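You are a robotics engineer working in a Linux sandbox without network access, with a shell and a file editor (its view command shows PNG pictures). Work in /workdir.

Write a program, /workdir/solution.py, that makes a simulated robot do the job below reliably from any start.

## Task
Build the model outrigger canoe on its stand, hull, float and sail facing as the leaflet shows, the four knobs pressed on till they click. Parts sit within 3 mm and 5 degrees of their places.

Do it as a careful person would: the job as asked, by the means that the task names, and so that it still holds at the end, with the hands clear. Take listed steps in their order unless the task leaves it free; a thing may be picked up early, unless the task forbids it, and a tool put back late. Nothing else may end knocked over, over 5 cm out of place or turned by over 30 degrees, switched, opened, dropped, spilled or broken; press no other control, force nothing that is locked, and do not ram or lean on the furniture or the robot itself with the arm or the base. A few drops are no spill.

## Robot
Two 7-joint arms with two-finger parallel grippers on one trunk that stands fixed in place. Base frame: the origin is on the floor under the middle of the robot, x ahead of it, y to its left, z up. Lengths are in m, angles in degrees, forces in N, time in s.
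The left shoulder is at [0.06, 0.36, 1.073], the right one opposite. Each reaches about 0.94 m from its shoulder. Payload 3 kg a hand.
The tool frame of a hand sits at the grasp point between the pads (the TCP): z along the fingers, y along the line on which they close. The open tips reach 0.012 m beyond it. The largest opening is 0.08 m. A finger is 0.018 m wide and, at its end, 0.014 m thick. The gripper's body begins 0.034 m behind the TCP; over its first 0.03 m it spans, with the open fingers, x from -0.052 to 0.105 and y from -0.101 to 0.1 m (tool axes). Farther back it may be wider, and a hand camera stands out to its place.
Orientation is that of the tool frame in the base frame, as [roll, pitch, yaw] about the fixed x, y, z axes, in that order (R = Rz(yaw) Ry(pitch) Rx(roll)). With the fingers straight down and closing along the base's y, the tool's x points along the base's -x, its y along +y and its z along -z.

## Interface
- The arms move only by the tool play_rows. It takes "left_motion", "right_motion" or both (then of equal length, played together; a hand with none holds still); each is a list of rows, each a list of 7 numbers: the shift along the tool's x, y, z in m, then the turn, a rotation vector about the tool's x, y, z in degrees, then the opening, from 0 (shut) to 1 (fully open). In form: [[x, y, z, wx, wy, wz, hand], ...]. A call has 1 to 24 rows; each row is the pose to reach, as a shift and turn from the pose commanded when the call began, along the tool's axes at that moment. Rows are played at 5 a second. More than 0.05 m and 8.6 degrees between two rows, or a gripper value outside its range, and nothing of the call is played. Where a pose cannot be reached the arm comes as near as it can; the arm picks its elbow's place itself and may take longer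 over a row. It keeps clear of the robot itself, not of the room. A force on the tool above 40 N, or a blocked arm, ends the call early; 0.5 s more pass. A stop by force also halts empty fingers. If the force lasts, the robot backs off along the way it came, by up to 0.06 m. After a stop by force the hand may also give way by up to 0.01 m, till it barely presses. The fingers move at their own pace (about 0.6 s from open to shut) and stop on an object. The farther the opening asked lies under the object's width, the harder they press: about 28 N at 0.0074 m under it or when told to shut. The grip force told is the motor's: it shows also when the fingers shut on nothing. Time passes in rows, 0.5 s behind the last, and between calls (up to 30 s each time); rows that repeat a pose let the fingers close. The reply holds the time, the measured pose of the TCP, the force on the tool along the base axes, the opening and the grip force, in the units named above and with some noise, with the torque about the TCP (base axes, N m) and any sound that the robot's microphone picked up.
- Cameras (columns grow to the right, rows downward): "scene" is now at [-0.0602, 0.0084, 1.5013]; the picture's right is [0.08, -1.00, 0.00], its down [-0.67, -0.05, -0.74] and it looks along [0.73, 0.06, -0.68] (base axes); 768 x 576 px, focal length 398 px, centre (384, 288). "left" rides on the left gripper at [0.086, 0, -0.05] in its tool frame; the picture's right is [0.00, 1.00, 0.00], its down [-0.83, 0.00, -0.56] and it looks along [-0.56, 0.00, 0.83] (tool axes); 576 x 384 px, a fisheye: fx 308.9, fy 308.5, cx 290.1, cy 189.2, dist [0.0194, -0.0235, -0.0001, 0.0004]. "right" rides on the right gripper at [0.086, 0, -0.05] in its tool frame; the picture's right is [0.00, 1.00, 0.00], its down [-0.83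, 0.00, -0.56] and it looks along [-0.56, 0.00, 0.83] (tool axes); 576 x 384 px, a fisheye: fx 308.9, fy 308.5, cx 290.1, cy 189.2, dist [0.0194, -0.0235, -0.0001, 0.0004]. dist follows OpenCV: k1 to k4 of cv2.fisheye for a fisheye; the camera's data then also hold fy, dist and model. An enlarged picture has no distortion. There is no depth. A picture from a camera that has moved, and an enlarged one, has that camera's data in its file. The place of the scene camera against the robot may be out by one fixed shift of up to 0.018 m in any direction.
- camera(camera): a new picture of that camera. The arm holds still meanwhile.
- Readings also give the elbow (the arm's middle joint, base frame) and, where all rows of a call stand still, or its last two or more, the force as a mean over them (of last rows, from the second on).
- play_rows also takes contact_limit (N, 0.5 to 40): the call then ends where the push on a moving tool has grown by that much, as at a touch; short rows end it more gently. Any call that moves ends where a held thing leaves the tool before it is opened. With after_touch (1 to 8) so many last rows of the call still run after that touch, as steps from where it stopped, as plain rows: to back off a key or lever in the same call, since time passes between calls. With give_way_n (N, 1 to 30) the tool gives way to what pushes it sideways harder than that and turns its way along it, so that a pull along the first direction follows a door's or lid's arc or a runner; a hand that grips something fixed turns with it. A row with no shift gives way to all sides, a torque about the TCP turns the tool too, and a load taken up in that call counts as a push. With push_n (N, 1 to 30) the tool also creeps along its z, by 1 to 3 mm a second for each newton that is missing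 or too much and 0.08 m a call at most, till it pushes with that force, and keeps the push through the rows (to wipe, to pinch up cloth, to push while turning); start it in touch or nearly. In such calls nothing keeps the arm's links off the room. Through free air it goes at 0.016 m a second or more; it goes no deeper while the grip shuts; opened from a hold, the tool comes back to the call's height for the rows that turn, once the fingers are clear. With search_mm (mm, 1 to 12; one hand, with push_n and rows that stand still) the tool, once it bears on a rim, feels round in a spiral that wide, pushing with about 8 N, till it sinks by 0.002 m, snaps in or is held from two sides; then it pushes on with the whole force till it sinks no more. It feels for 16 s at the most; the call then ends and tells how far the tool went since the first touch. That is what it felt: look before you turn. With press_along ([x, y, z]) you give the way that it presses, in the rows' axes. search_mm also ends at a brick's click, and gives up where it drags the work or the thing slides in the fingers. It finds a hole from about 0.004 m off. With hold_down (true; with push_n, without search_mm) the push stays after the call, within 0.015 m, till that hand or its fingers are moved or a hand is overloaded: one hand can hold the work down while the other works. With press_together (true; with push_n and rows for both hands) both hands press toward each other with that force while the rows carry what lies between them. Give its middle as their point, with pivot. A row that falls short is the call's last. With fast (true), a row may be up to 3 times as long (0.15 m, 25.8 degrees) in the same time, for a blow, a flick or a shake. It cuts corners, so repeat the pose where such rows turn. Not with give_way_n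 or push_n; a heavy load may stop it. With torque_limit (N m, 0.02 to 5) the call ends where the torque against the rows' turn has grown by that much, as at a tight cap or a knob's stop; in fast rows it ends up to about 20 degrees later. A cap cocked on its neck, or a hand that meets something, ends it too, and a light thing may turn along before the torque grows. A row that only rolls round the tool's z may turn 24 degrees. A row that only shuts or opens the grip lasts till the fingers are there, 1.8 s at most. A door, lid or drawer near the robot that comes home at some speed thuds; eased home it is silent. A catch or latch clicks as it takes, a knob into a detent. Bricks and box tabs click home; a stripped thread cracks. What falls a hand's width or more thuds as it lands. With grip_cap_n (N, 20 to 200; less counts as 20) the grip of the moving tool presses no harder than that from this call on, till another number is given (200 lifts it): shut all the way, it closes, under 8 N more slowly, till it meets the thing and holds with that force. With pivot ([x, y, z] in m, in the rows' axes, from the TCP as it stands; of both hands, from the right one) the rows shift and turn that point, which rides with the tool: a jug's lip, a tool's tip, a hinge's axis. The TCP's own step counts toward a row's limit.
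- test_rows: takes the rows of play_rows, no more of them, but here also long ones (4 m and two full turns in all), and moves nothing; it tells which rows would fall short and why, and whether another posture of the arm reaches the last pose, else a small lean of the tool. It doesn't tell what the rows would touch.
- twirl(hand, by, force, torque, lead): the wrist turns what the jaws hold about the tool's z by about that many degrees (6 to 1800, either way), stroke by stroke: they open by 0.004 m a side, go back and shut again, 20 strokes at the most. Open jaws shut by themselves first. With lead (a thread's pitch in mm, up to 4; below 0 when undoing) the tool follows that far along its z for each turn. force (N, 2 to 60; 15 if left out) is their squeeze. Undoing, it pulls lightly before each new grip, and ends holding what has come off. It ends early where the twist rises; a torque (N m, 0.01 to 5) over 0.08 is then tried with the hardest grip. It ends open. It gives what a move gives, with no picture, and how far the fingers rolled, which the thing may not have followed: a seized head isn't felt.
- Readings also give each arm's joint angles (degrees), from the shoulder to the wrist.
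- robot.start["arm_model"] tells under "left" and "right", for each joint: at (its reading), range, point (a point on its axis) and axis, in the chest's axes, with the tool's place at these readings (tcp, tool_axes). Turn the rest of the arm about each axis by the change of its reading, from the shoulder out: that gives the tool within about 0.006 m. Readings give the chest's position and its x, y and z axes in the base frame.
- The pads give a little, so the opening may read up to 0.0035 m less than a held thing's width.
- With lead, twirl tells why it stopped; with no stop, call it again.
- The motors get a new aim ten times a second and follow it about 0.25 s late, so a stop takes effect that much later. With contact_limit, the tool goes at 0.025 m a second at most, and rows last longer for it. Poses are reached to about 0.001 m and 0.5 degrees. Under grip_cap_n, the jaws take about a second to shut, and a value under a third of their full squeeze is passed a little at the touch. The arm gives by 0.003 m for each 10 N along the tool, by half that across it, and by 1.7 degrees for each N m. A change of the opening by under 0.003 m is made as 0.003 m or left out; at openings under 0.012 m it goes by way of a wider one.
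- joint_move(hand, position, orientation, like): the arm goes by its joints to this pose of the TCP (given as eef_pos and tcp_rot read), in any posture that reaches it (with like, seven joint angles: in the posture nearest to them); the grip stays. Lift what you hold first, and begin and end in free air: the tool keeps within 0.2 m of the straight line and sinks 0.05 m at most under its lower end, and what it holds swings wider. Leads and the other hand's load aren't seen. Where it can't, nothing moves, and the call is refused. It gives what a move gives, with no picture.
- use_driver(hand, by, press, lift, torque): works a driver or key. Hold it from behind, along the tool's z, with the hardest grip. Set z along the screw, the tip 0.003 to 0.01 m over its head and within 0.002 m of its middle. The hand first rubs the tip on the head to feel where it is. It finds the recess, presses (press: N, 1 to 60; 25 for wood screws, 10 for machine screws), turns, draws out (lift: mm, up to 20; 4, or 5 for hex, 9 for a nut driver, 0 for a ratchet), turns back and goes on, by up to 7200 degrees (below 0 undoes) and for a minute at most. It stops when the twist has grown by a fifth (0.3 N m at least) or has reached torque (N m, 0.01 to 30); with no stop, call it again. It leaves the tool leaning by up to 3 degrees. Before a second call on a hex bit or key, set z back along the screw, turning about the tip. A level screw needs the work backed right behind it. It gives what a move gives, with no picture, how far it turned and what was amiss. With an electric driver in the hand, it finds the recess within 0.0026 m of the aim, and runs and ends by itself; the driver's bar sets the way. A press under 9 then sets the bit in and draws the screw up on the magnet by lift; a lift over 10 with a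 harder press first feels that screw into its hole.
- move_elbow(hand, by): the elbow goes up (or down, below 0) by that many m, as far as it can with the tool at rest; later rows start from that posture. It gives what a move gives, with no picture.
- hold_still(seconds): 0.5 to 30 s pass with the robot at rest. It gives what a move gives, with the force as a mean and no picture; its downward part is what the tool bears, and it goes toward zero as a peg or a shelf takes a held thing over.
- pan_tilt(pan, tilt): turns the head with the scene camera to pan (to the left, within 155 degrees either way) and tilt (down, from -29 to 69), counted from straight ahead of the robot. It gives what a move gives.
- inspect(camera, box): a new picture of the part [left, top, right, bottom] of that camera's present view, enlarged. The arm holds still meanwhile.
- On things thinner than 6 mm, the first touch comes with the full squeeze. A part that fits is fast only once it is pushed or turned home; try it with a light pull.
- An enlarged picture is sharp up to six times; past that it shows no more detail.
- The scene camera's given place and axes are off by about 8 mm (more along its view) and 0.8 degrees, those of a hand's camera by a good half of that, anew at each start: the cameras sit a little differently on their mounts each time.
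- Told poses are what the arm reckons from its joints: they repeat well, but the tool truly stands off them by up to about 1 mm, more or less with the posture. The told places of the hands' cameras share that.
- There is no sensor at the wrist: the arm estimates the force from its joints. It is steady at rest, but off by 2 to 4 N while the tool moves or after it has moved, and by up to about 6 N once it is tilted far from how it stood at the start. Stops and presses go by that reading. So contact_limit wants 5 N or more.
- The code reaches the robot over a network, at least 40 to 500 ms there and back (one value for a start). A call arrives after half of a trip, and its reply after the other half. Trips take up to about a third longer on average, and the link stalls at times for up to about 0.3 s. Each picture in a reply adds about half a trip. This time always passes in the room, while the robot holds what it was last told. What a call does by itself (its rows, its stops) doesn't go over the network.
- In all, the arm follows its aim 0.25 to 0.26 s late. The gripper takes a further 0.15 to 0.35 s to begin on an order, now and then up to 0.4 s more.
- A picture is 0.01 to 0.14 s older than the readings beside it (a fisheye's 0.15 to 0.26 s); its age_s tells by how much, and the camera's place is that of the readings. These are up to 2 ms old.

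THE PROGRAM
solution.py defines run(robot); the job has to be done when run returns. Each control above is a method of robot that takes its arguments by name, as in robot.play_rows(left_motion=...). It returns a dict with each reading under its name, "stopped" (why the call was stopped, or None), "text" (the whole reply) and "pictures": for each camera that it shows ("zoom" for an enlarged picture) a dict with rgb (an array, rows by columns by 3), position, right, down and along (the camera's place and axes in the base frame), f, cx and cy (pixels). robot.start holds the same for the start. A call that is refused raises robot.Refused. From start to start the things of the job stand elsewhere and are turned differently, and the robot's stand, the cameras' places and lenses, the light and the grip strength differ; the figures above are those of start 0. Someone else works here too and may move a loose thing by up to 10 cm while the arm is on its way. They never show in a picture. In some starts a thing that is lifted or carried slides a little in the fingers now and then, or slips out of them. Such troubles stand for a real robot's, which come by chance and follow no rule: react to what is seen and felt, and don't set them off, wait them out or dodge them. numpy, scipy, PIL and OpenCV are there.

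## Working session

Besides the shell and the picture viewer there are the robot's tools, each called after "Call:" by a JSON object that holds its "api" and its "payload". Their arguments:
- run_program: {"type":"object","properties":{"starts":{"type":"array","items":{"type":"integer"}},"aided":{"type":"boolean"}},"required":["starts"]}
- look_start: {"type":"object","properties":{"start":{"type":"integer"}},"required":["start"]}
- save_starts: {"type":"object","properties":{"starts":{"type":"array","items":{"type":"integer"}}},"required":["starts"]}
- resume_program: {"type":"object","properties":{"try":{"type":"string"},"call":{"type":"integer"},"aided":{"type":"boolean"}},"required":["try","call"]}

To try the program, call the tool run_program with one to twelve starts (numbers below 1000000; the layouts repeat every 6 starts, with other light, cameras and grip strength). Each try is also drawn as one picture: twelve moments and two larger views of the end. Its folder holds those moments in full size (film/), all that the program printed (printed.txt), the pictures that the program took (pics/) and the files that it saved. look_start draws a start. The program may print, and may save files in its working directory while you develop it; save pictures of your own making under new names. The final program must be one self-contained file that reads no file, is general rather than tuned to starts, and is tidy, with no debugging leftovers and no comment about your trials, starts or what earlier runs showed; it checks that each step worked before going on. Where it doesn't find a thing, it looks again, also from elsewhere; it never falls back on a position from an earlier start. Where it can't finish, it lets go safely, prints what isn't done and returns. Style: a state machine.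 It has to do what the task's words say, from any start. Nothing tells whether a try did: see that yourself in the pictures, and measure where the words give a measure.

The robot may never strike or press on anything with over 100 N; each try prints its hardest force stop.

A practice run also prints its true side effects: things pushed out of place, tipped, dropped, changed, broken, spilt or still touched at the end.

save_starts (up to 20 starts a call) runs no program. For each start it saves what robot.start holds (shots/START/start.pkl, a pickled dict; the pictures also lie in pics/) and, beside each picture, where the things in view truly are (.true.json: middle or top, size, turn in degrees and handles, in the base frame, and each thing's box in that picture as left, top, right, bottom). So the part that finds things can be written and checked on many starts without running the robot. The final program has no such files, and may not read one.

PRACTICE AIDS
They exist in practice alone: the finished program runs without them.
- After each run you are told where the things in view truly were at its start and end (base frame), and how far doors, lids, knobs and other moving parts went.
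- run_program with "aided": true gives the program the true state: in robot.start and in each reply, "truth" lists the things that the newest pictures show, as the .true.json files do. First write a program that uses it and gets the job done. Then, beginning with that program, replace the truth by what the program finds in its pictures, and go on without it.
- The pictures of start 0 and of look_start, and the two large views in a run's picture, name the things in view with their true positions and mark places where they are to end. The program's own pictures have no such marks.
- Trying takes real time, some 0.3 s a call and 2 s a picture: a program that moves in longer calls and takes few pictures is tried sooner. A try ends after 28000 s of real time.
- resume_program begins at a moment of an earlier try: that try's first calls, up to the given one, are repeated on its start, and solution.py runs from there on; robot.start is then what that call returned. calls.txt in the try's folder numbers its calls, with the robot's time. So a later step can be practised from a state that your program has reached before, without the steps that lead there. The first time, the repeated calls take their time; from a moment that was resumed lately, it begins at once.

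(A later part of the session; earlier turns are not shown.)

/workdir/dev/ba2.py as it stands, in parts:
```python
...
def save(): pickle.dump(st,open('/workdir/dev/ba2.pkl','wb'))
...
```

Call:
{"api": "run_program", "payload": {"starts": [72,73,74,75,76,77,78,79,80,81,82,83]}}

```text
start 72: the program ran to its end; ended at 1149 s after 776 calls; force stops 0; side effects: none; picture: runs/057_start72/film.png
truly, at the start (base frame, m): canoe stand middle [0.804, 0.091, 0.751], turned -93.0 degrees; canoe hull middle [0.643, 0.061, 0.772], turned -81.0 degrees; outrigger float middle [0.865, 0.279, 0.772], turned 0.0 degrees; canoe sail middle [0.852, -0.254, 0.859], turned 155.0 degrees; deck cover middle [0.826, 0.349, 0.763], turned 163.0 degrees; canoe seat middle [0.606, 0.308, 0.749], turned -85.0 degrees; cross boom middle [0.788, -0.094, 0.745], turned -10.0 degrees; deck cover middle [0.842, 0.443, 0.763], turned 35.0 degrees; canoe seat middle [0.707, 0.399, 0.749], turned -92.0 degrees; cross boom middle [0.809, -0.151, 0.745], turned 2.0 degrees; boom knob middle [0.655, -0.194, 0.747], turned 160.0 degrees; boom knob middle [0.641, -0.245, 0.747], turned 145.0 degrees; boom knob middle [0.697, -0.166, 0.747], turned 165.0 degrees; boom knob middle [0.706, -0.224, 0.747], turned 162.0 degrees; mast holder middle [0.796, -0.229, 0.756], turned 155.0 degrees
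truly, at the end (base frame, m): canoe stand middle [0.801, 0.094, 0.751], turned -89.0 degrees; canoe hull middle [0.846, 0.094, 0.789], turned -89.0 degrees; outrigger float middle [0.751, 0.093, 0.789], turned -89.0 degrees; canoe sail middle [0.845, 0.133, 0.889], turned -89.0 degrees; deck cover middle [0.846, -0.053, 0.826], turned -90.0 degrees; canoe seat middle [0.844, 0.179, 0.802], turned 91.0 degrees; cross boom middle [0.798, 0.036, 0.808], turned 1.0 degrees; deck cover middle [0.843, 0.242, 0.826], turned 91.0 degrees; canoe seat middle [0.846, 0.01, 0.802], turned -89.0 degrees; cross boom middle [0.797, 0.151, 0.808], turned 1.0 degrees; boom knob middle [0.751, 0.035, 0.821], turned 151.0 degrees; boom knob middle [0.846, 0.036, 0.821], turned 162.0 degrees; boom knob middle [0.75, 0.151, 0.821], turned 122.0 degrees; boom knob middle [0.845, 0.152, 0.821], turned 177.0 degrees
Trouble: the float left the left hand
Trouble: the seat left the left hand
The canoe is built.

start 73: the program ran to its end; ended at 966 s after 652 calls; force stops 0; side effects: none; picture: runs/057_start73/film.png
truly, at the start (base frame, m): canoe stand middle [0.829, 0.074, 0.751], turned -77.0 degrees; canoe hull middle [0.624, 0.056, 0.772], turned -91.0 degrees; outrigger float middle [0.813, 0.268, 0.772], turned -1.0 degrees; canoe sail middle [0.85, -0.277, 0.859], turned 153.0 degrees; deck cover middle [0.874, 0.345, 0.763], turned -153.0 degrees; canoe seat middle [0.78, 0.332, 0.749], turned -109.0 degrees; cross boom middle [0.802, -0.105, 0.745], turned -8.0 degrees; deck cover middle [0.804, 0.46, 0.763], turned 37.0 degrees; canoe seat middle [0.63, 0.388, 0.749], turned -99.0 degrees; cross boom middle [0.805, -0.15, 0.745], turned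 2.0 degrees; boom knob middle [0.598, -0.184, 0.747], turned 168.0 degrees; boom knob middle [0.681, -0.155, 0.747], turned 169.0 degrees; boom knob middle [0.636, -0.168, 0.747], turned 179.0 degrees; boom knob middle [0.667, -0.217, 0.747], turned 169.0 degrees; mast holder middle [0.796, -0.249, 0.756], turned 153.0 degrees
truly, at the end (base frame, m): canoe stand middle [0.829, 0.076, 0.751], turned -89.0 degrees; canoe hull middle [0.873, 0.076, 0.789], turned -89.0 degrees; outrigger float middle [0.778, 0.075, 0.789], turned -89.0 degrees; canoe sail middle [0.873, 0.114, 0.889], turned -89.0 degrees; deck cover middle [0.87, 0.224, 0.826], turned 92.0 degrees; canoe seat middle [0.874, -0.009, 0.802], turned 91.0 degrees; cross boom middle [0.826, 0.018, 0.808], turned 1.0 degrees; deck cover middle [0.874, -0.071, 0.826], turned -90.0 degrees; canoe seat middle [0.872, 0.161, 0.802], turned -89.0 degrees; cross boom middle [0.824, 0.133, 0.808], turned 1.0 degrees; boom knob middle [0.874, 0.018, 0.821], turned 166.0 degrees; boom knob middle [0.778, 0.133, 0.821], turned -76.0 degrees; boom knob middle [0.779, 0.017, 0.821], turned 142.0 degrees; boom knob middle [0.873, 0.134, 0.821], turned 156.0 degrees
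Trouble: the float left the left hand
The canoe is built.

start 74: the program ran to its end; ended at 1042 s after 655 calls; force stops 0; side effects: none; picture: runs/057_start74/film.png
truly, at the start (base frame, m): canoe stand middle [0.812, 0.076, 0.751], turned -86.0 degrees; canoe hull middle [0.673, 0.027, 0.772], turned -91.0 degrees; outrigger float middle [0.95, 0.273, 0.772], turned 5.0 degrees; canoe sail middle [0.861, -0.255, 0.859], turned 171.0 degrees; deck cover middle [0.785, 0.361, 0.763], turned 176.0 degrees; canoe seat middle [0.649, 0.298, 0.749], turned -108.0 degrees; cross boom middle [0.805, -0.115, 0.745], turned -2.0 degrees; deck cover middle [0.894, 0.451, 0.763], turned 29.0 degrees; canoe seat middle [0.66, 0.367, 0.749], turned -65.0 degrees; cross boom middle [0.828, -0.168, 0.745], turned 6.0 degrees; boom knob middle [0.623, -0.209, 0.747], turned -152.0 degrees; boom knob middle [0.708, -0.278, 0.747], turned -169.0 degrees; boom knob middle [0.613, -0.061, 0.747], turned -162.0 degrees; boom knob middle [0.672, -0.231, 0.747], turned 158.0 degrees
truly, at the end (base frame, m): canoe stand middle [0.815, 0.074, 0.751], turned -90.0 degrees; canoe hull middle [0.859, 0.073, 0.789], turned -90.0 degrees; outrigger float middle [0.764, 0.073, 0.789], turned -90.0 degrees; canoe sail middle [0.859, 0.111, 0.889], turned -90.0 degrees; deck cover middle [0.858, -0.074, 0.826], turned -91.0 degrees; canoe seat middle [0.859, -0.012, 0.802], turned 90.0 degrees; cross boom middle [0.812, 0.016, 0.808], turned 0.0 degrees; deck cover middle [0.858, 0.221, 0.826], turned 91.0 degrees; canoe seat middle [0.859, 0.158, 0.802], turned 90.0 degrees; cross boom middle [0.811, 0.13, 0.808], turned 0.0 degrees; boom knob middle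 [0.764, 0.015, 0.821], turned -147.0 degrees; boom knob middle [0.859, 0.015, 0.821], turned -150.0 degrees; boom knob middle [0.859, 0.131, 0.821], turned 33.0 degrees; boom knob middle [0.764, 0.131, 0.821], turned 134.0 degrees
The canoe is built.

start 75: the program ran to its end; ended at 1018 s after 698 calls; force stops 0; side effects: none; picture: runs/057_start75/film.png
truly, at the start (base frame, m): canoe stand middle [0.808, 0.098, 0.751], turned -98.0 degrees; canoe hull middle [0.662, 0.077, 0.772], turned -91.0 degrees; outrigger float middle [0.843, 0.27, 0.772], turned -2.0 degrees; canoe sail middle [0.89, -0.255, 0.859], turned 152.0 degrees; deck cover middle [0.823, 0.354, 0.763], turned -171.0 degrees; canoe seat middle [0.615, 0.337, 0.749], turned -80.0 degrees; cross boom middle [0.871, -0.082, 0.745], turned 0.0 degrees; deck cover middle [0.722, 0.469, 0.763], turned 18.0 degrees; canoe seat middle [0.825, 0.444, 0.749], turned -130.0 degrees; cross boom middle [0.795, -0.151, 0.745], turned 1.0 degrees; boom knob middle [0.579, -0.17, 0.747], turned -155.0 degrees; boom knob middle [0.742, -0.293, 0.747], turned -170.0 degrees; boom knob middle [0.722, -0.078, 0.747], turned -142.0 degrees; boom knob middle [0.675, -0.148, 0.747], turned 158.0 degrees; mast holder middle [0.836, -0.226, 0.756], turned 152.0 degrees
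truly, at the end (base frame, m): canoe stand middle [0.81, 0.099, 0.751], turned -90.0 degrees; canoe hull middle [0.855, 0.099, 0.789], turned -90.0 degrees; outrigger float middle [0.76, 0.099, 0.789], turned -90.0 degrees; canoe sail middle [0.855, 0.137, 0.889], turned -90.0 degrees; deck cover middle [0.854, 0.246, 0.826], turned 91.0 degrees; canoe seat middle [0.855, 0.183, 0.802], turned 90.0 degrees; cross boom middle [0.807, 0.156, 0.808], turned 0.0 degrees; deck cover middle [0.852, -0.049, 0.826], turned -92.0 degrees; canoe seat middle [0.853, 0.014, 0.802], turned 90.0 degrees; cross boom middle [0.806, 0.042, 0.808], turned -1.0 degrees; boom knob middle [0.854, 0.041, 0.821], turned -143.0 degrees; boom knob middle [0.855, 0.157, 0.821], turned -142.0 degrees; boom knob middle [0.76, 0.157, 0.821], turned 104.0 degrees; boom knob middle [0.759, 0.041, 0.821], turned -126.0 degrees
Trouble: the boom left the right hand
Trouble: the knob is not where it was
The canoe is built.

start 76: the program ran to its end; ended at 903 s after 579 calls; force stops 0; side effects: none; picture: runs/057_start76/film.png
truly, at the start (base frame, m): canoe stand middle [0.8, 0.099, 0.751], turned -92.0 degrees; canoe hull middle [0.635, 0.071, 0.772], turned -97.0 degrees; outrigger float middle [0.833, 0.268, 0.772], turned -4.0 degrees; canoe sail middle [0.87, -0.212, 0.859], turned -153.0 degrees; deck cover middle [0.925, 0.349, 0.763], turned 180.0 degrees; canoe seat middle [0.824, 0.335, 0.749], turned -54.0 degrees; cross boom middle [0.776, -0.07, 0.745], turned 0.0 degrees; deck cover middle [0.827, 0.451, 0.763], turned -20.0 degrees; canoe seat middle [0.707, 0.359, 0.749], turned -120.0 degrees; cross boom middle [0.808, -0.151, 0.745], turned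 0.0 degrees; boom knob middle [0.677, -0.199, 0.747], turned -176.0 degrees; boom knob middle [0.669, -0.166, 0.747], turned 175.0 degrees; boom knob middle [0.733, -0.107, 0.747], turned -155.0 degrees; boom knob middle [0.618, -0.224, 0.747], turned -153.0 degrees; mast holder middle [0.815, -0.24, 0.756], turned -153.0 degrees
truly, at the end (base frame, m): canoe stand middle [0.8, 0.101, 0.751], turned -90.0 degrees; canoe hull middle [0.844, 0.102, 0.789], turned -90.0 degrees; outrigger float middle [0.749, 0.101, 0.789], turned -90.0 degrees; canoe sail middle [0.844, 0.14, 0.889], turned -90.0 degrees; deck cover middle [0.843, 0.249, 0.826], turned 91.0 degrees; canoe seat middle [0.844, 0.016, 0.802], turned -90.0 degrees; cross boom middle [0.797, 0.043, 0.808], turned -180.0 degrees; deck cover middle [0.844, -0.046, 0.826], turned -90.0 degrees; canoe seat middle [0.844, 0.186, 0.802], turned 90.0 degrees; cross boom middle [0.796, 0.158, 0.808], turned 1.0 degrees; boom knob middle [0.75, 0.043, 0.821], turned -178.0 degrees; boom knob middle [0.844, 0.16, 0.821], turned 147.0 degrees; boom knob middle [0.749, 0.158, 0.821], turned 115.0 degrees; boom knob middle [0.844, 0.044, 0.821], turned -130.0 degrees
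The canoe is built.

start 77: the program ran to its end; ended at 960 s after 634 calls; force stops 0; side effects: none; picture: runs/057_start77/film.png
truly, at the start (base frame, m): canoe stand middle [0.806, 0.091, 0.751], turned -95.0 degrees; canoe hull middle [0.654, 0.05, 0.772], turned -95.0 degrees; outrigger float middle [0.806, 0.269, 0.772], turned 2.0 degrees; canoe sail middle [0.859, -0.279, 0.859], turned -175.0 degrees; deck cover middle [0.791, 0.345, 0.763], turned 170.0 degrees; canoe seat middle [0.631, 0.345, 0.749], turned -79.0 degrees; cross boom middle [0.801, -0.088, 0.745], turned 0.0 degrees; deck cover middle [0.804, 0.453, 0.763], turned 34.0 degrees; canoe seat middle [0.668, 0.4, 0.749], turned -81.0 degrees; cross boom middle [0.855, -0.143, 0.745], turned 6.0 degrees; boom knob middle [0.755, -0.181, 0.747], turned -156.0 degrees; boom knob middle [0.629, -0.207, 0.747], turned 170.0 degrees; boom knob middle [0.807, -0.208, 0.747], turned -161.0 degrees; boom knob middle [0.673, -0.229, 0.747], turned 167.0 degrees; mast holder middle [0.798, -0.284, 0.756], turned -175.0 degrees
truly, at the end (base frame, m): canoe stand middle [0.808, 0.09, 0.751], turned -91.0 degrees; canoe hull middle [0.852, 0.09, 0.789], turned -91.0 degrees; outrigger float middle [0.757, 0.091, 0.789], turned -91.0 degrees; canoe sail middle [0.853, 0.128, 0.889], turned -91.0 degrees; deck cover middle [0.854, 0.237, 0.826], turned 89.0 degrees; canoe seat middle [0.853, 0.174, 0.802], turned 89.0 degrees; cross boom middle [0.803, 0.033, 0.808], turned -1.0 degrees; deck cover middle [0.848, -0.057, 0.826], turned -92.0 degrees; canoe seat middle [0.85, 0.005, 0.802], turned -92.0 degrees; cross boom middle [0.805, 0.148, 0.808], turned 0.0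 degrees; boom knob middle [0.756, 0.033, 0.821], turned -126.0 degrees; boom knob middle [0.853, 0.148, 0.821], turned 168.0 degrees; boom knob middle [0.758, 0.149, 0.821], turned -72.0 degrees; boom knob middle [0.851, 0.032, 0.821], turned -167.0 degrees
The canoe is built.

start 78: the program ran to its end; ended at 985 s after 613 calls; force stops 0; side effects: none; picture: runs/057_start78/film.png
truly, at the start (base frame, m): canoe stand middle [0.804, 0.092, 0.751], turned -93.0 degrees; canoe hull middle [0.643, 0.061, 0.772], turned -81.0 degrees; outrigger float middle [0.865, 0.28, 0.772], turned 0.0 degrees; canoe sail middle [0.852, -0.254, 0.859], turned 155.0 degrees; deck cover middle [0.826, 0.35, 0.763], turned 163.0 degrees; canoe seat middle [0.606, 0.308, 0.749], turned -85.0 degrees; cross boom middle [0.788, -0.093, 0.745], turned -10.0 degrees; deck cover middle [0.842, 0.444, 0.763], turned 35.0 degrees; canoe seat middle [0.707, 0.4, 0.749], turned -92.0 degrees; cross boom middle [0.809, -0.151, 0.745], turned 2.0 degrees; boom knob middle [0.655, -0.194, 0.747], turned 160.0 degrees; boom knob middle [0.641, -0.245, 0.747], turned 145.0 degrees; boom knob middle [0.697, -0.166, 0.747], turned 165.0 degrees; boom knob middle [0.706, -0.224, 0.747], turned 162.0 degrees
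truly, at the end (base frame, m): canoe stand middle [0.802, 0.093, 0.751], turned -89.0 degrees; canoe hull middle [0.846, 0.093, 0.789], turned -89.0 degrees; outrigger float middle [0.751, 0.092, 0.789], turned -89.0 degrees; canoe sail middle [0.846, 0.131, 0.889], turned -89.0 degrees; deck cover middle [0.847, -0.055, 0.826], turned -90.0 degrees; canoe seat middle [0.846, 0.177, 0.802], turned 91.0 degrees; cross boom middle [0.799, 0.035, 0.808], turned 0.0 degrees; deck cover middle [0.844, 0.24, 0.826], turned 91.0 degrees; canoe seat middle [0.847, 0.008, 0.802], turned 90.0 degrees; cross boom middle [0.798, 0.15, 0.808], turned 1.0 degrees; boom knob middle [0.846, 0.151, 0.821], turned 167.0 degrees; boom knob middle [0.847, 0.035, 0.821], turned 156.0 degrees; boom knob middle [0.751, 0.15, 0.821], turned 86.0 degrees; boom knob middle [0.752, 0.034, 0.821], turned -169.0 degrees
The canoe is built.

start 79: the program ran to its end; ended at 937 s after 604 calls; force stops 0; side effects: none; picture: runs/057_start79/film.png
truly, at the start (base frame, m): canoe stand middle [0.829, 0.074, 0.751], turned -77.0 degrees; canoe hull middle [0.624, 0.056, 0.772], turned -91.0 degrees; outrigger float middle [0.813, 0.268, 0.772], turned -1.0 degrees; canoe sail middle [0.85, -0.277, 0.859], turned 153.0 degrees; deck cover middle [0.874, 0.345, 0.763], turned -153.0 degrees; canoe seat middle [0.78, 0.332, 0.749], turned -109.0 degrees; cross boom middle [0.802, -0.105, 0.745], turned -8.0 degrees; deck cover middle [0.804, 0.46, 0.763], turned 37.0 degrees; canoe seat middle [0.63, 0.388, 0.749], turned -99.0 degrees; cross boom middle [0.805, -0.15, 0.745], turned 2.0 degrees; boom knob middle [0.598, -0.184, 0.747], turned 168.0 degrees;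 boom knob middle [0.681, -0.155, 0.747], turned 169.0 degrees; boom knob middle [0.636, -0.168, 0.747], turned 179.0 degrees; boom knob middle [0.667, -0.217, 0.747], turned 169.0 degrees; mast holder middle [0.796, -0.249, 0.756], turned 153.0 degrees
truly, at the end (base frame, m): canoe stand middle [0.825, 0.073, 0.751], turned -90.0 degrees; canoe hull middle [0.87, 0.073, 0.789], turned -90.0 degrees; outrigger float middle [0.775, 0.072, 0.789], turned -90.0 degrees; canoe sail middle [0.87, 0.111, 0.889], turned -90.0 degrees; deck cover middle [0.868, 0.221, 0.826], turned 92.0 degrees; canoe seat middle [0.87, -0.011, 0.802], turned 90.0 degrees; cross boom middle [0.823, 0.015, 0.808], turned 0.0 degrees; deck cover middle [0.87, -0.074, 0.826], turned -90.0 degrees; canoe seat middle [0.869, 0.158, 0.802], turned -90.0 degrees; cross boom middle [0.822, 0.13, 0.808], turned 1.0 degrees; boom knob middle [0.87, 0.015, 0.821], turned 166.0 degrees; boom knob middle [0.775, 0.13, 0.821], turned 96.0 degrees; boom knob middle [0.775, 0.014, 0.821], turned -70.0 degrees; boom knob middle [0.87, 0.131, 0.821], turned 145.0 degrees
The canoe is built.

start 80: the program ran to its end; ended at 1075 s after 701 calls; force stops 0; side effects: none; picture: runs/057_start80/film.png
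truly, at the start (base frame, m): canoe stand middle [0.812, 0.076, 0.751], turned -86.0 degrees; canoe hull middle [0.673, 0.027, 0.772], turned -91.0 degrees; outrigger float middle [0.95, 0.273, 0.772], turned 5.0 degrees; canoe sail middle [0.861, -0.256, 0.859], turned 171.0 degrees; deck cover middle [0.785, 0.361, 0.763], turned 176.0 degrees; canoe seat middle [0.65, 0.298, 0.749], turned -108.0 degrees; cross boom middle [0.805, -0.115, 0.745], turned -2.0 degrees; deck cover middle [0.894, 0.451, 0.763], turned 29.0 degrees; canoe seat middle [0.66, 0.367, 0.749], turned -65.0 degrees; cross boom middle [0.828, -0.168, 0.745], turned 6.0 degrees; boom knob middle [0.622, -0.21, 0.747], turned -152.0 degrees; boom knob middle [0.708, -0.278, 0.747], turned -169.0 degrees; boom knob middle [0.613, -0.061, 0.747], turned -162.0 degrees; boom knob middle [0.672, -0.232, 0.747], turned 158.0 degrees
truly, at the end (base frame, m): canoe stand middle [0.815, 0.082, 0.751], turned -90.0 degrees; canoe hull middle [0.86, 0.082, 0.789], turned -90.0 degrees; outrigger float middle [0.765, 0.081, 0.789], turned -90.0 degrees; canoe sail middle [0.86, 0.12, 0.889], turned -90.0 degrees; deck cover middle [0.86, -0.065, 0.826], turned -90.0 degrees; canoe seat middle [0.86, -0.003, 0.802], turned -90.0 degrees; cross boom middle [0.813, 0.024, 0.808], turned 0.0 degrees; deck cover middle [0.858, 0.229, 0.826], turned 91.0 degrees; canoe seat middle [0.859, 0.167, 0.802], turned 90.0 degrees; cross boom middle [0.812, 0.139, 0.808], turned 0.0 degrees; boom knob middle [0.86, 0.024, 0.821], turned -133.0 degrees; boom knob middle [0.86, 0.14, 0.821], turned -140.0 degrees; boom knob middle [0.765, 0.023, 0.821], turned 171.0 degrees; boom knob middle [0.765, 0.139, 0.821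], turned -170.0 degrees
Trouble: the stand is not where it was
The canoe is built.

start 81: the program ran to its end; ended at 932 s after 593 calls; force stops 0; side effects: none; picture: runs/057_start81/film.png
truly, at the start (base frame, m): canoe stand middle [0.808, 0.098, 0.751], turned -98.0 degrees; canoe hull middle [0.662, 0.077, 0.772], turned -91.0 degrees; outrigger float middle [0.843, 0.269, 0.772], turned -2.0 degrees; canoe sail middle [0.89, -0.255, 0.859], turned 152.0 degrees; deck cover middle [0.823, 0.354, 0.763], turned -171.0 degrees; canoe seat middle [0.615, 0.337, 0.749], turned -80.0 degrees; cross boom middle [0.871, -0.083, 0.745], turned 0.0 degrees; deck cover middle [0.722, 0.469, 0.763], turned 18.0 degrees; canoe seat middle [0.825, 0.443, 0.749], turned -130.0 degrees; cross boom middle [0.795, -0.152, 0.745], turned 1.0 degrees; boom knob middle [0.579, -0.171, 0.747], turned -155.0 degrees; boom knob middle [0.742, -0.294, 0.747], turned -170.0 degrees; boom knob middle [0.722, -0.078, 0.747], turned -142.0 degrees; boom knob middle [0.675, -0.149, 0.747], turned 158.0 degrees
truly, at the end (base frame, m): canoe stand middle [0.804, 0.1, 0.751], turned -90.0 degrees; canoe hull middle [0.849, 0.1, 0.789], turned -90.0 degrees; outrigger float middle [0.754, 0.1, 0.789], turned -90.0 degrees; canoe sail middle [0.849, 0.138, 0.889], turned -90.0 degrees; deck cover middle [0.849, 0.247, 0.826], turned 90.0 degrees; canoe seat middle [0.849, 0.185, 0.802], turned 90.0 degrees; cross boom middle [0.801, 0.157, 0.808], turned 0.0 degrees; deck cover middle [0.846, -0.048, 0.826], turned -92.0 degrees; canoe seat middle [0.848, 0.015, 0.802], turned 90.0 degrees; cross boom middle [0.8, 0.043, 0.808], turned 0.0 degrees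; boom knob middle [0.849, 0.158, 0.821], turned -141.0 degrees; boom knob middle [0.848, 0.042, 0.821], turned -145.0 degrees; boom knob middle [0.754, 0.158, 0.821], turned 85.0 degrees; boom knob middle [0.753, 0.042, 0.821], turned -123.0 degrees
The canoe is built.

start 82: the program ran to its end; ended at 1140 s after 639 calls; force stops 0; side effects: none; picture: runs/057_start82/film.png
truly, at the start (base frame, m): canoe stand middle [0.8, 0.099, 0.751], turned -92.0 degrees; canoe hull middle [0.635, 0.071, 0.772], turned -97.0 degrees; outrigger float middle [0.833, 0.268, 0.772], turned -4.0 degrees; canoe sail middle [0.87, -0.212, 0.859], turned -153.0 degrees; deck cover middle [0.925, 0.349, 0.763], turned 180.0 degrees; canoe seat middle [0.824, 0.335, 0.749], turned -54.0 degrees; cross boom middle [0.776, -0.07, 0.745], turned 0.0 degrees; deck cover middle [0.827, 0.451, 0.763], turned -20.0 degrees; canoe seat middle [0.707, 0.359, 0.749], turned -120.0 degrees; cross boom middle [0.808, -0.151, 0.745], turned 0.0 degrees; boom knob middle [0.677, -0.199, 0.747], turned -176.0 degrees; boom knob middle [0.669, -0.166, 0.747], turned 175.0 degrees; boom knob middle [0.733, -0.107, 0.747], turned -155.0 degrees; boom knob middle [0.618, -0.224, 0.747], turned -153.0 degrees; mast holder middle [0.815, -0.24, 0.756], turned -153.0 degrees
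truly, at the end (base frame, m): canoe stand middle [0.798, 0.1, 0.751], turned -90.0 degrees; canoe hull middle [0.843, 0.101, 0.789], turned -90.0 degrees; outrigger float middle [0.748, 0.1, 0.789], turned -90.0 degrees; canoe sail middle [0.843, 0.139, 0.889], turned -90.0 degrees; deck cover middle [0.842, 0.248, 0.826], turned 91.0 degrees; canoe seat middle [0.842, 0.016, 0.802], turned -90.0 degrees; cross boom middle [0.794, 0.043, 0.808], turned -180.0 degrees; deck cover middle [0.842, -0.047, 0.826], turned -91.0 degrees; canoe seat middle [0.842, 0.185, 0.802], turned 90.0 degrees; cross boom middle [0.795, 0.158, 0.808], turned 0.0 degrees; boom knob middle [0.843, 0.159, 0.821], turned 169.0 degrees; boom knob middle [0.748, 0.042, 0.821], turned 151.0 degrees; boom knob middle [0.748, 0.158, 0.821], turned 149.0 degrees; boom knob middle [0.843, 0.043, 0.821], turned -157.0 degrees
Trouble: the knob is not where it was
The canoe is built.

start 83: the program ran to its end; ended at 962 s after 605 calls; force stops 0; side effects: none; picture: runs/057_start83/film.png
truly, at the start (base frame, m): canoe stand middle [0.806, 0.091, 0.751], turned -96.0 degrees; canoe hull middle [0.654, 0.05, 0.772], turned -95.0 degrees; outrigger float middle [0.806, 0.269, 0.772], turned 2.0 degrees; canoe sail middle [0.859, -0.279, 0.859], turned -175.0 degrees; deck cover middle [0.792, 0.344, 0.763], turned 170.0 degrees; canoe seat middle [0.631, 0.345, 0.749], turned -79.0 degrees; cross boom middle [0.801, -0.088, 0.745], turned 0.0 degrees; deck cover middle [0.804, 0.452, 0.763], turned 34.0 degrees; canoe seat middle [0.668, 0.4, 0.749], turned -81.0 degrees; cross boom middle [0.855, -0.143, 0.745], turned 6.0 degrees; boom knob middle [0.755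, -0.181, 0.747], turned -156.0 degrees; boom knob middle [0.629, -0.207, 0.747], turned 170.0 degrees; boom knob middle [0.807, -0.208, 0.747], turned -161.0 degrees; boom knob middle [0.673, -0.229, 0.747], turned 167.0 degrees
truly, at the end (base frame, m): canoe stand middle [0.802, 0.089, 0.751], turned -89.0 degrees; canoe hull middle [0.847, 0.09, 0.789], turned -89.0 degrees; outrigger float middle [0.752, 0.089, 0.789], turned -89.0 degrees; canoe sail middle [0.847, 0.128, 0.889], turned -89.0 degrees; deck cover middle [0.844, 0.237, 0.826], turned 92.0 degrees; canoe seat middle [0.847, 0.004, 0.802], turned -89.0 degrees; cross boom middle [0.799, 0.032, 0.808], turned 0.0 degrees; deck cover middle [0.847, -0.058, 0.826], turned -90.0 degrees; canoe seat middle [0.845, 0.174, 0.802], turned 91.0 degrees; cross boom middle [0.798, 0.146, 0.808], turned 1.0 degrees; boom knob middle [0.752, 0.031, 0.821], turned -129.0 degrees; boom knob middle [0.847, 0.032, 0.821], turned -175.0 degrees; boom knob middle [0.751, 0.147, 0.821], turned -83.0 degrees; boom knob middle [0.846, 0.148, 0.821], turned -162.0 degrees
The canoe is built.
```

```bash
cd /workdir; md5sum solution.py; ls runs/057_start72 runs/057_start72/film | head -40; cat runs/057_start72/printed.txt; grep -c -i -E "snap|click" runs/057_start*/calls.txt; head -5 runs/057_start72/calls.txt | cut -c1-300; cat /tmp/sim_a.txt /tmp/sim_b.txt
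```

```text
fb7d86e901befc888dfdbaaa4862467d  solution.py
runs/057_start72:
calls.txt
film
film.png
pics
printed.txt
solution.py

runs/057_start72/film:
00_0s.png
01_52s.png
02_87s.png
03_134s.png
04_194s.png
05_273s.png
06_389s.png
07_537s.png
08_735s.png
09_861s.png
10_1014s.png
11_1149s.png
Trouble: the float left the left hand
Trouble: the seat left the left hand
The canoe is built.
runs/057_start72/calls.txt:0
runs/057_start73/calls.txt:0
runs/057_start74/calls.txt:0
runs/057_start75/calls.txt:0
runs/057_start76/calls.txt:0
runs/057_start77/calls.txt:0
runs/057_start78/calls.txt:0
runs/057_start79/calls.txt:0
runs/057_start80/calls.txt:0
runs/057_start81/calls.txt:0
runs/057_start82/calls.txt:0
runs/057_start83/calls.txt:0
1 1.2 s play_rows
2 2.2 s play_rows
3 3.2 s hold_still
4 3.3 s inspect
5 5.0 s play_rows
0 OK 81 [] slide_stand:
1 OK 101 [] slide_stand:
2 OK 94 [] p_aside:float [l 8/0] p_aside:knob [r 16/0] slide_stand:
3 OK 108 [] slide_stand:
4 OK 85 [] slide_stand:
5 OK 74 [] slide_stand:
```

View /workdir/runs/057_start72/film.png

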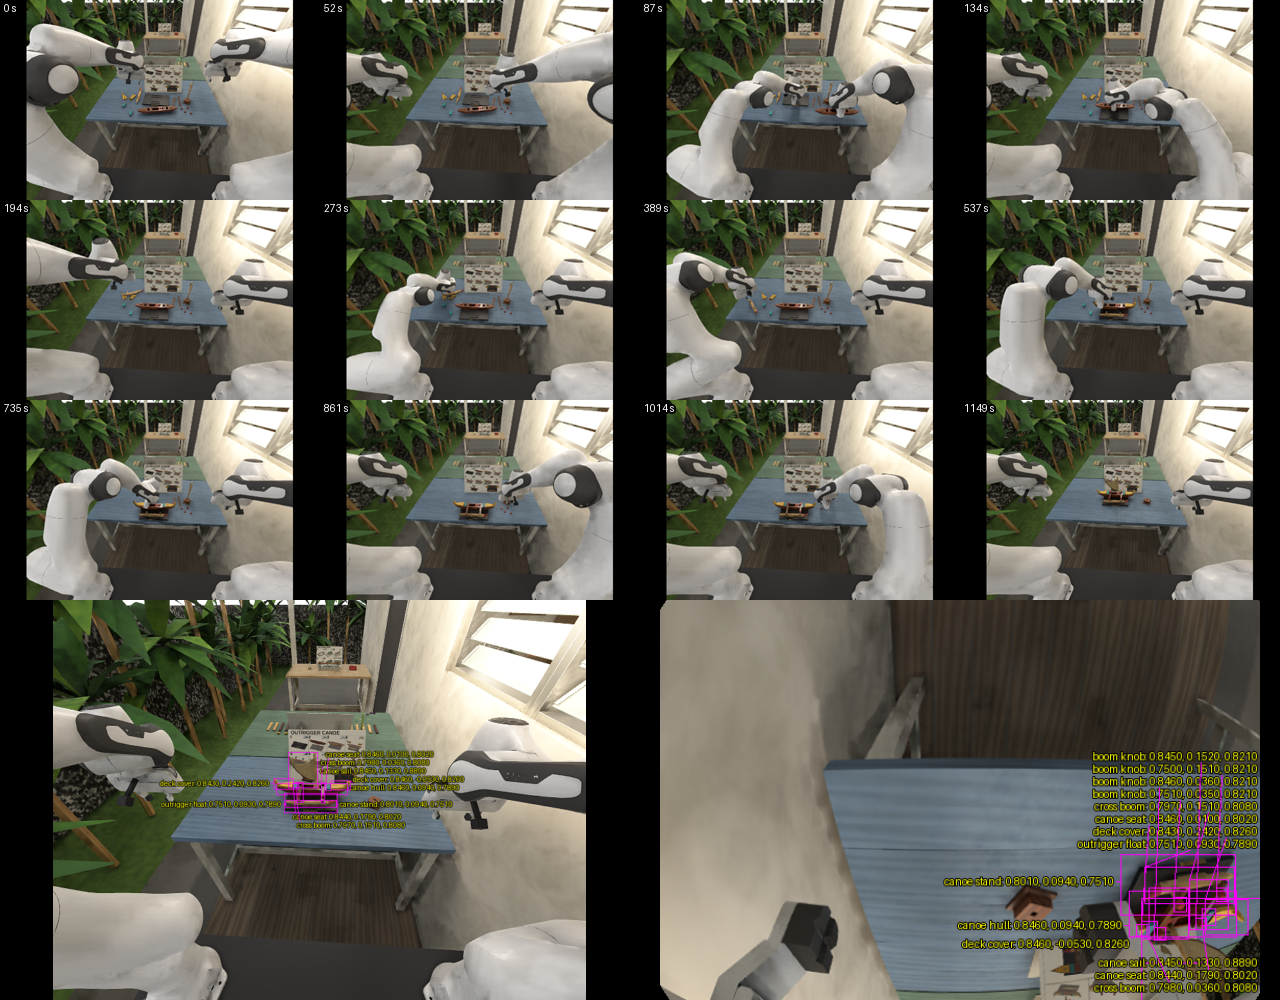

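```bash
cd /workdir; cat > dev/measure057.py <<'EOF'
import numpy as np
# true end poses as told by run_program: stand, hull, float, sail, covers, seats, booms, knobs (x, y, z in mm, yaw)
D = {
72: dict(home=(804,91,-93), stand=[(801,94,751,-89)], hull=[(846,94,789,-89)], float=[(751,93,789,-89)], sail=[(845,133,889,-89)], cover=[(846,-53,826,-90),(843,242,826,91)], seat=[(844,179,802,91),(846,10,802,-89)], boom=[(798,36,808,1),(797,151,808,1)], knob=[(751,35,821,0),(846,36,821,0),(750,151,821,0),(845,152,821,0)]),
73: dict(home=(829,74,-77), stand=[(829,76,751,-89)], hull=[(873,76,789,-89)], float=[(778,75,789,-89)], sail=[(873,114,889,-89)], cover=[(870,224,826,92),(874,-71,826,-90)], seat=[(874,-9,802,91),(872,161,802,-89)], boom=[(826,18,808,1),(824,133,808,1)], knob=[(874,18,821,0),(778,133,821,0),(779,17,821,0),(873,134,821,0)]),
74: dict(home=(812,76,-86), stand=[(815,74,751,-90)], hull=[(859,73,789,-90)], float=[(764,73,789,-90)], sail=[(859,111,889,-90)], cover=[(858,-74,826,-91),(858,221,826,91)], seat=[(859,-12,802,90),(859,158,802,90)], boom=[(812,16,808,0),(811,130,808,0)], knob=[(764,15,821,0),(859,15,821,0),(859,131,821,0),(764,131,821,0)]),
75: dict(home=(808,98,-98), stand=[(810,99,751,-90)], hull=[(855,99,789,-90)], float=[(760,99,789,-90)], sail=[(855,137,889,-90)], cover=[(854,246,826,91),(852,-49,826,-92)], seat=[(855,183,802,90),(853,14,802,90)], boom=[(807,156,808,0),(806,42,808,-1)], knob=[(854,41,821,0),(855,157,821,0),(760,157,821,0),(759,41,821,0)]),
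76: dict(home=(800,99,-92), stand=[(800,101,751,-90)], hull=[(844,102,789,-90)], float=[(749,101,789,-90)], sail=[(844,140,889,-90)], cover=[(843,249,826,91),(844,-46,826,-90)], seat=[(844,16,802,-90),(844,186,802,90)], boom=[(797,43,808,-180),(796,158,808,1)], knob=[(750,43,821,0),(844,160,821,0),(749,158,821,0),(844,44,821,0)]),
77: dict(home=(806,91,-95), stand=[(808,90,751,-91)], hull=[(852,90,789,-91)], float=[(757,91,789,-91)], sail=[(853,128,889,-91)], cover=[(854,237,826,89),(848,-57,826,-92)], seat=[(853,174,802,89),(850,5,802,-92)], boom=[(803,33,808,-1),(805,148,808,0)], knob=[(756,33,821,0),(853,148,821,0),(758,149,821,0),(851,32,821,0)]),
78: dict(home=(804,92,-93), stand=[(802,93,751,-89)], hull=[(846,93,789,-89)], float=[(751,92,789,-89)], sail=[(846,131,889,-89)], cover=[(847,-55,826,-90),(844,240,826,91)], seat=[(846,177,802,91),(847,8,802,90)], boom=[(799,35,808,0),(798,150,808,1)], knob=[(846,151,821,0),(847,35,821,0),(751,150,821,0),(752,34,821,0)]),
79: dict(home=(829,74,-77), stand=[(825,73,751,-90)], hull=[(870,73,789,-90)], float=[(775,72,789,-90)], sail=[(870,111,889,-90)], cover=[(868,221,826,92),(870,-74,826,-90)], seat=[(870,-11,802,90),(869,158,802,-90)], boom=[(823,15,808,0),(822,130,808,1)], knob=[(870,15,821,0),(775,130,821,0),(775,14,821,0),(870,131,821,0)]),
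80: dict(home=(812,76,-86), stand=[(815,82,751,-90)], hull=[(860,82,789,-90)], float=[(765,81,789,-90)], sail=[(860,120,889,-90)], cover=[(860,-65,826,-90),(858,229,826,91)], seat=[(860,-3,802,-90),(859,167,802,90)], boom=[(813,24,808,0),(812,139,808,0)], knob=[(860,24,821,0),(860,140,821,0),(765,23,821,0),(765,139,821,0)]),
81: dict(home=(808,98,-98), stand=[(804,100,751,-90)], hull=[(849,100,789,-90)], float=[(754,100,789,-90)], sail=[(849,138,889,-90)], cover=[(849,247,826,90),(846,-48,826,-92)], seat=[(849,185,802,90),(848,15,802,90)], boom=[(801,157,808,0),(800,43,808,0)], knob=[(849,158,821,0),(848,42,821,0),(754,158,821,0),(753,42,821,0)]),
82: dict(home=(800,99,-92), stand=[(798,100,751,-90)], hull=[(843,101,789,-90)], float=[(748,100,789,-90)], sail=[(843,139,889,-90)], cover=[(842,248,826,91),(842,-47,826,-91)], seat=[(842,16,802,-90),(842,185,802,90)], boom=[(794,43,808,-180),(795,158,808,0)], knob=[(843,159,821,0),(748,42,821,0),(748,158,821,0),(843,43,821,0)]),
83: dict(home=(806,91,-96), stand=[(802,89,751,-89)], hull=[(847,90,789,-89)], float=[(752,89,789,-89)], sail=[(847,128,889,-89)], cover=[(844,237,826,92),(847,-58,826,-90)], seat=[(847,4,802,-89),(845,174,802,91)], boom=[(799,32,808,0),(798,146,808,1)], knob=[(752,31,821,0),(847,32,821,0),(751,147,821,0),(846,148,821,0)]),
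}
H, F = 45, -50
P = dict(hull=[(0,H,789,0,360)], float=[(0,F,789,0,360)], sail=[(-38,H,889,0,360)], cover=[(148,H,826,0,360),(-148,H,826,180,360)],
         seat=[(s*85,H,802,0,180) for s in (1,-1)], boom=[(s*58,(H+F)/2,808,90,180) for s in (1,-1)], knob=[(s*58,y,821,0,1) for s in (1,-1) for y in (H,F)])
for n, d in D.items():
    sx, sy, _, yaw = d['stand'][0]
    k = np.array(d['knob'])[:, :2]; a, b = k[k[:,1] > sy].mean(0), k[k[:,1] < sy].mean(0)
    fine = np.clip(np.degrees(np.arctan2(*(b-a)[::-1])), yaw-.5, yaw+.5)
    c, s = np.cos(np.radians(fine)), np.sin(np.radians(fine)); out = []
    for kind, places in P.items():
        worst = (0, 0)
        for x, y, z, t in d[kind]:
            u, v = c*(x-sx)+s*(y-sy), -s*(x-sx)+c*(y-sy)
            e, p = min((np.linalg.norm((u-p[0], v-p[1], z-p[2])), p) for p in places)
            worst = max(worst[0], e), max(worst[1], abs((t-yaw-p[3]+p[4]/2) % p[4]-p[4]/2))
        out.append(f'{kind} {worst[0]:.1f}/{worst[1]:.0f}')
    print(n, ' '.join(out), '| stand off home %.0f mm %d deg' % (np.hypot(sx-d['home'][0], sy-d['home'][1]), abs(yaw-d['home'][2])))
EOF
python3 dev/measure057.py
python3 - <<'EOF'
import glob
from PIL import Image, ImageDraw
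W,H=480,360
m=Image.new('RGB',(W*4,H*3))
for i,s in enumerate(range(72,84)):
    fs=sorted(glob.glob(f'/workdir/runs/057_start{s}/pics/*.png')+glob.glob(f'/workdir/runs/057_start{s}/pics/*.jpg'))
    im=Image.open(fs[-1]).convert('RGB'); im.thumbnail((W,H)); ImageDraw.Draw(im).text((4,4),f'{s} {fs[-1].split("/")[-1]}',fill='yellow')
    m.paste(im,((i%4)*W,(i//4)*H))
m.save('/workdir/pics/ends057.png')
EOF
```

```text
72 hull 0.4/0 float 0.6/0 sail 0.9/0 cover 1.8/1 seat 1.3/0 boom 1.4/0 knob 0.8/0 | stand off home 4 mm 4 deg
73 hull 1.1/0 float 1.1/0 sail 0.8/0 cover 2.7/1 seat 1.3/0 boom 2.2/0 knob 0.8/0 | stand off home 2 mm 12 deg
74 hull 1.4/0 float 1.4/0 sail 1.4/0 cover 2.2/1 seat 1.4/0 boom 2.5/0 knob 1.4/0 | stand off home 4 mm 4 deg
75 hull 0.4/0 float 0.4/0 sail 0.5/0 cover 2.4/2 seat 1.3/0 boom 1.4/1 knob 0.7/0 | stand off home 2 mm 8 deg
76 hull 1.3/0 float 1.0/0 sail 1.2/0 cover 1.8/1 seat 1.4/0 boom 1.6/1 knob 1.5/0 | stand off home 2 mm 2 deg
77 hull 1.3/0 float 1.0/0 sail 1.0/0 cover 3.0/1 seat 1.7/1 boom 1.8/1 knob 1.3/0 | stand off home 2 mm 4 deg
78 hull 1.1/0 float 1.1/0 sail 0.8/0 cover 2.2/1 seat 1.4/1 boom 1.4/1 knob 0.8/0 | stand off home 2 mm 4 deg
79 hull 0.0/0 float 1.0/0 sail 0.0/0 cover 2.0/2 seat 1.0/0 boom 1.1/1 knob 1.0/0 | stand off home 4 mm 13 deg
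80 hull 0.0/0 float 1.0/0 sail 0.0/0 cover 2.2/1 seat 1.0/0 boom 1.1/0 knob 1.0/0 | stand off home 7 mm 4 deg
81 hull 0.4/0 float 0.4/0 sail 0.5/0 cover 1.8/2 seat 0.8/0 boom 1.4/0 knob 0.7/0 | stand off home 4 mm 8 deg
82 hull 1.0/0 float 0.0/0 sail 1.0/0 cover 1.4/1 seat 1.4/0 boom 1.8/0 knob 1.0/0 | stand off home 2 mm 2 deg
83 hull 0.6/0 float 0.4/0 sail 0.7/0 cover 1.8/1 seat 1.3/0 boom 1.4/1 knob 0.8/0 | stand off home 4 mm 7 deg
```

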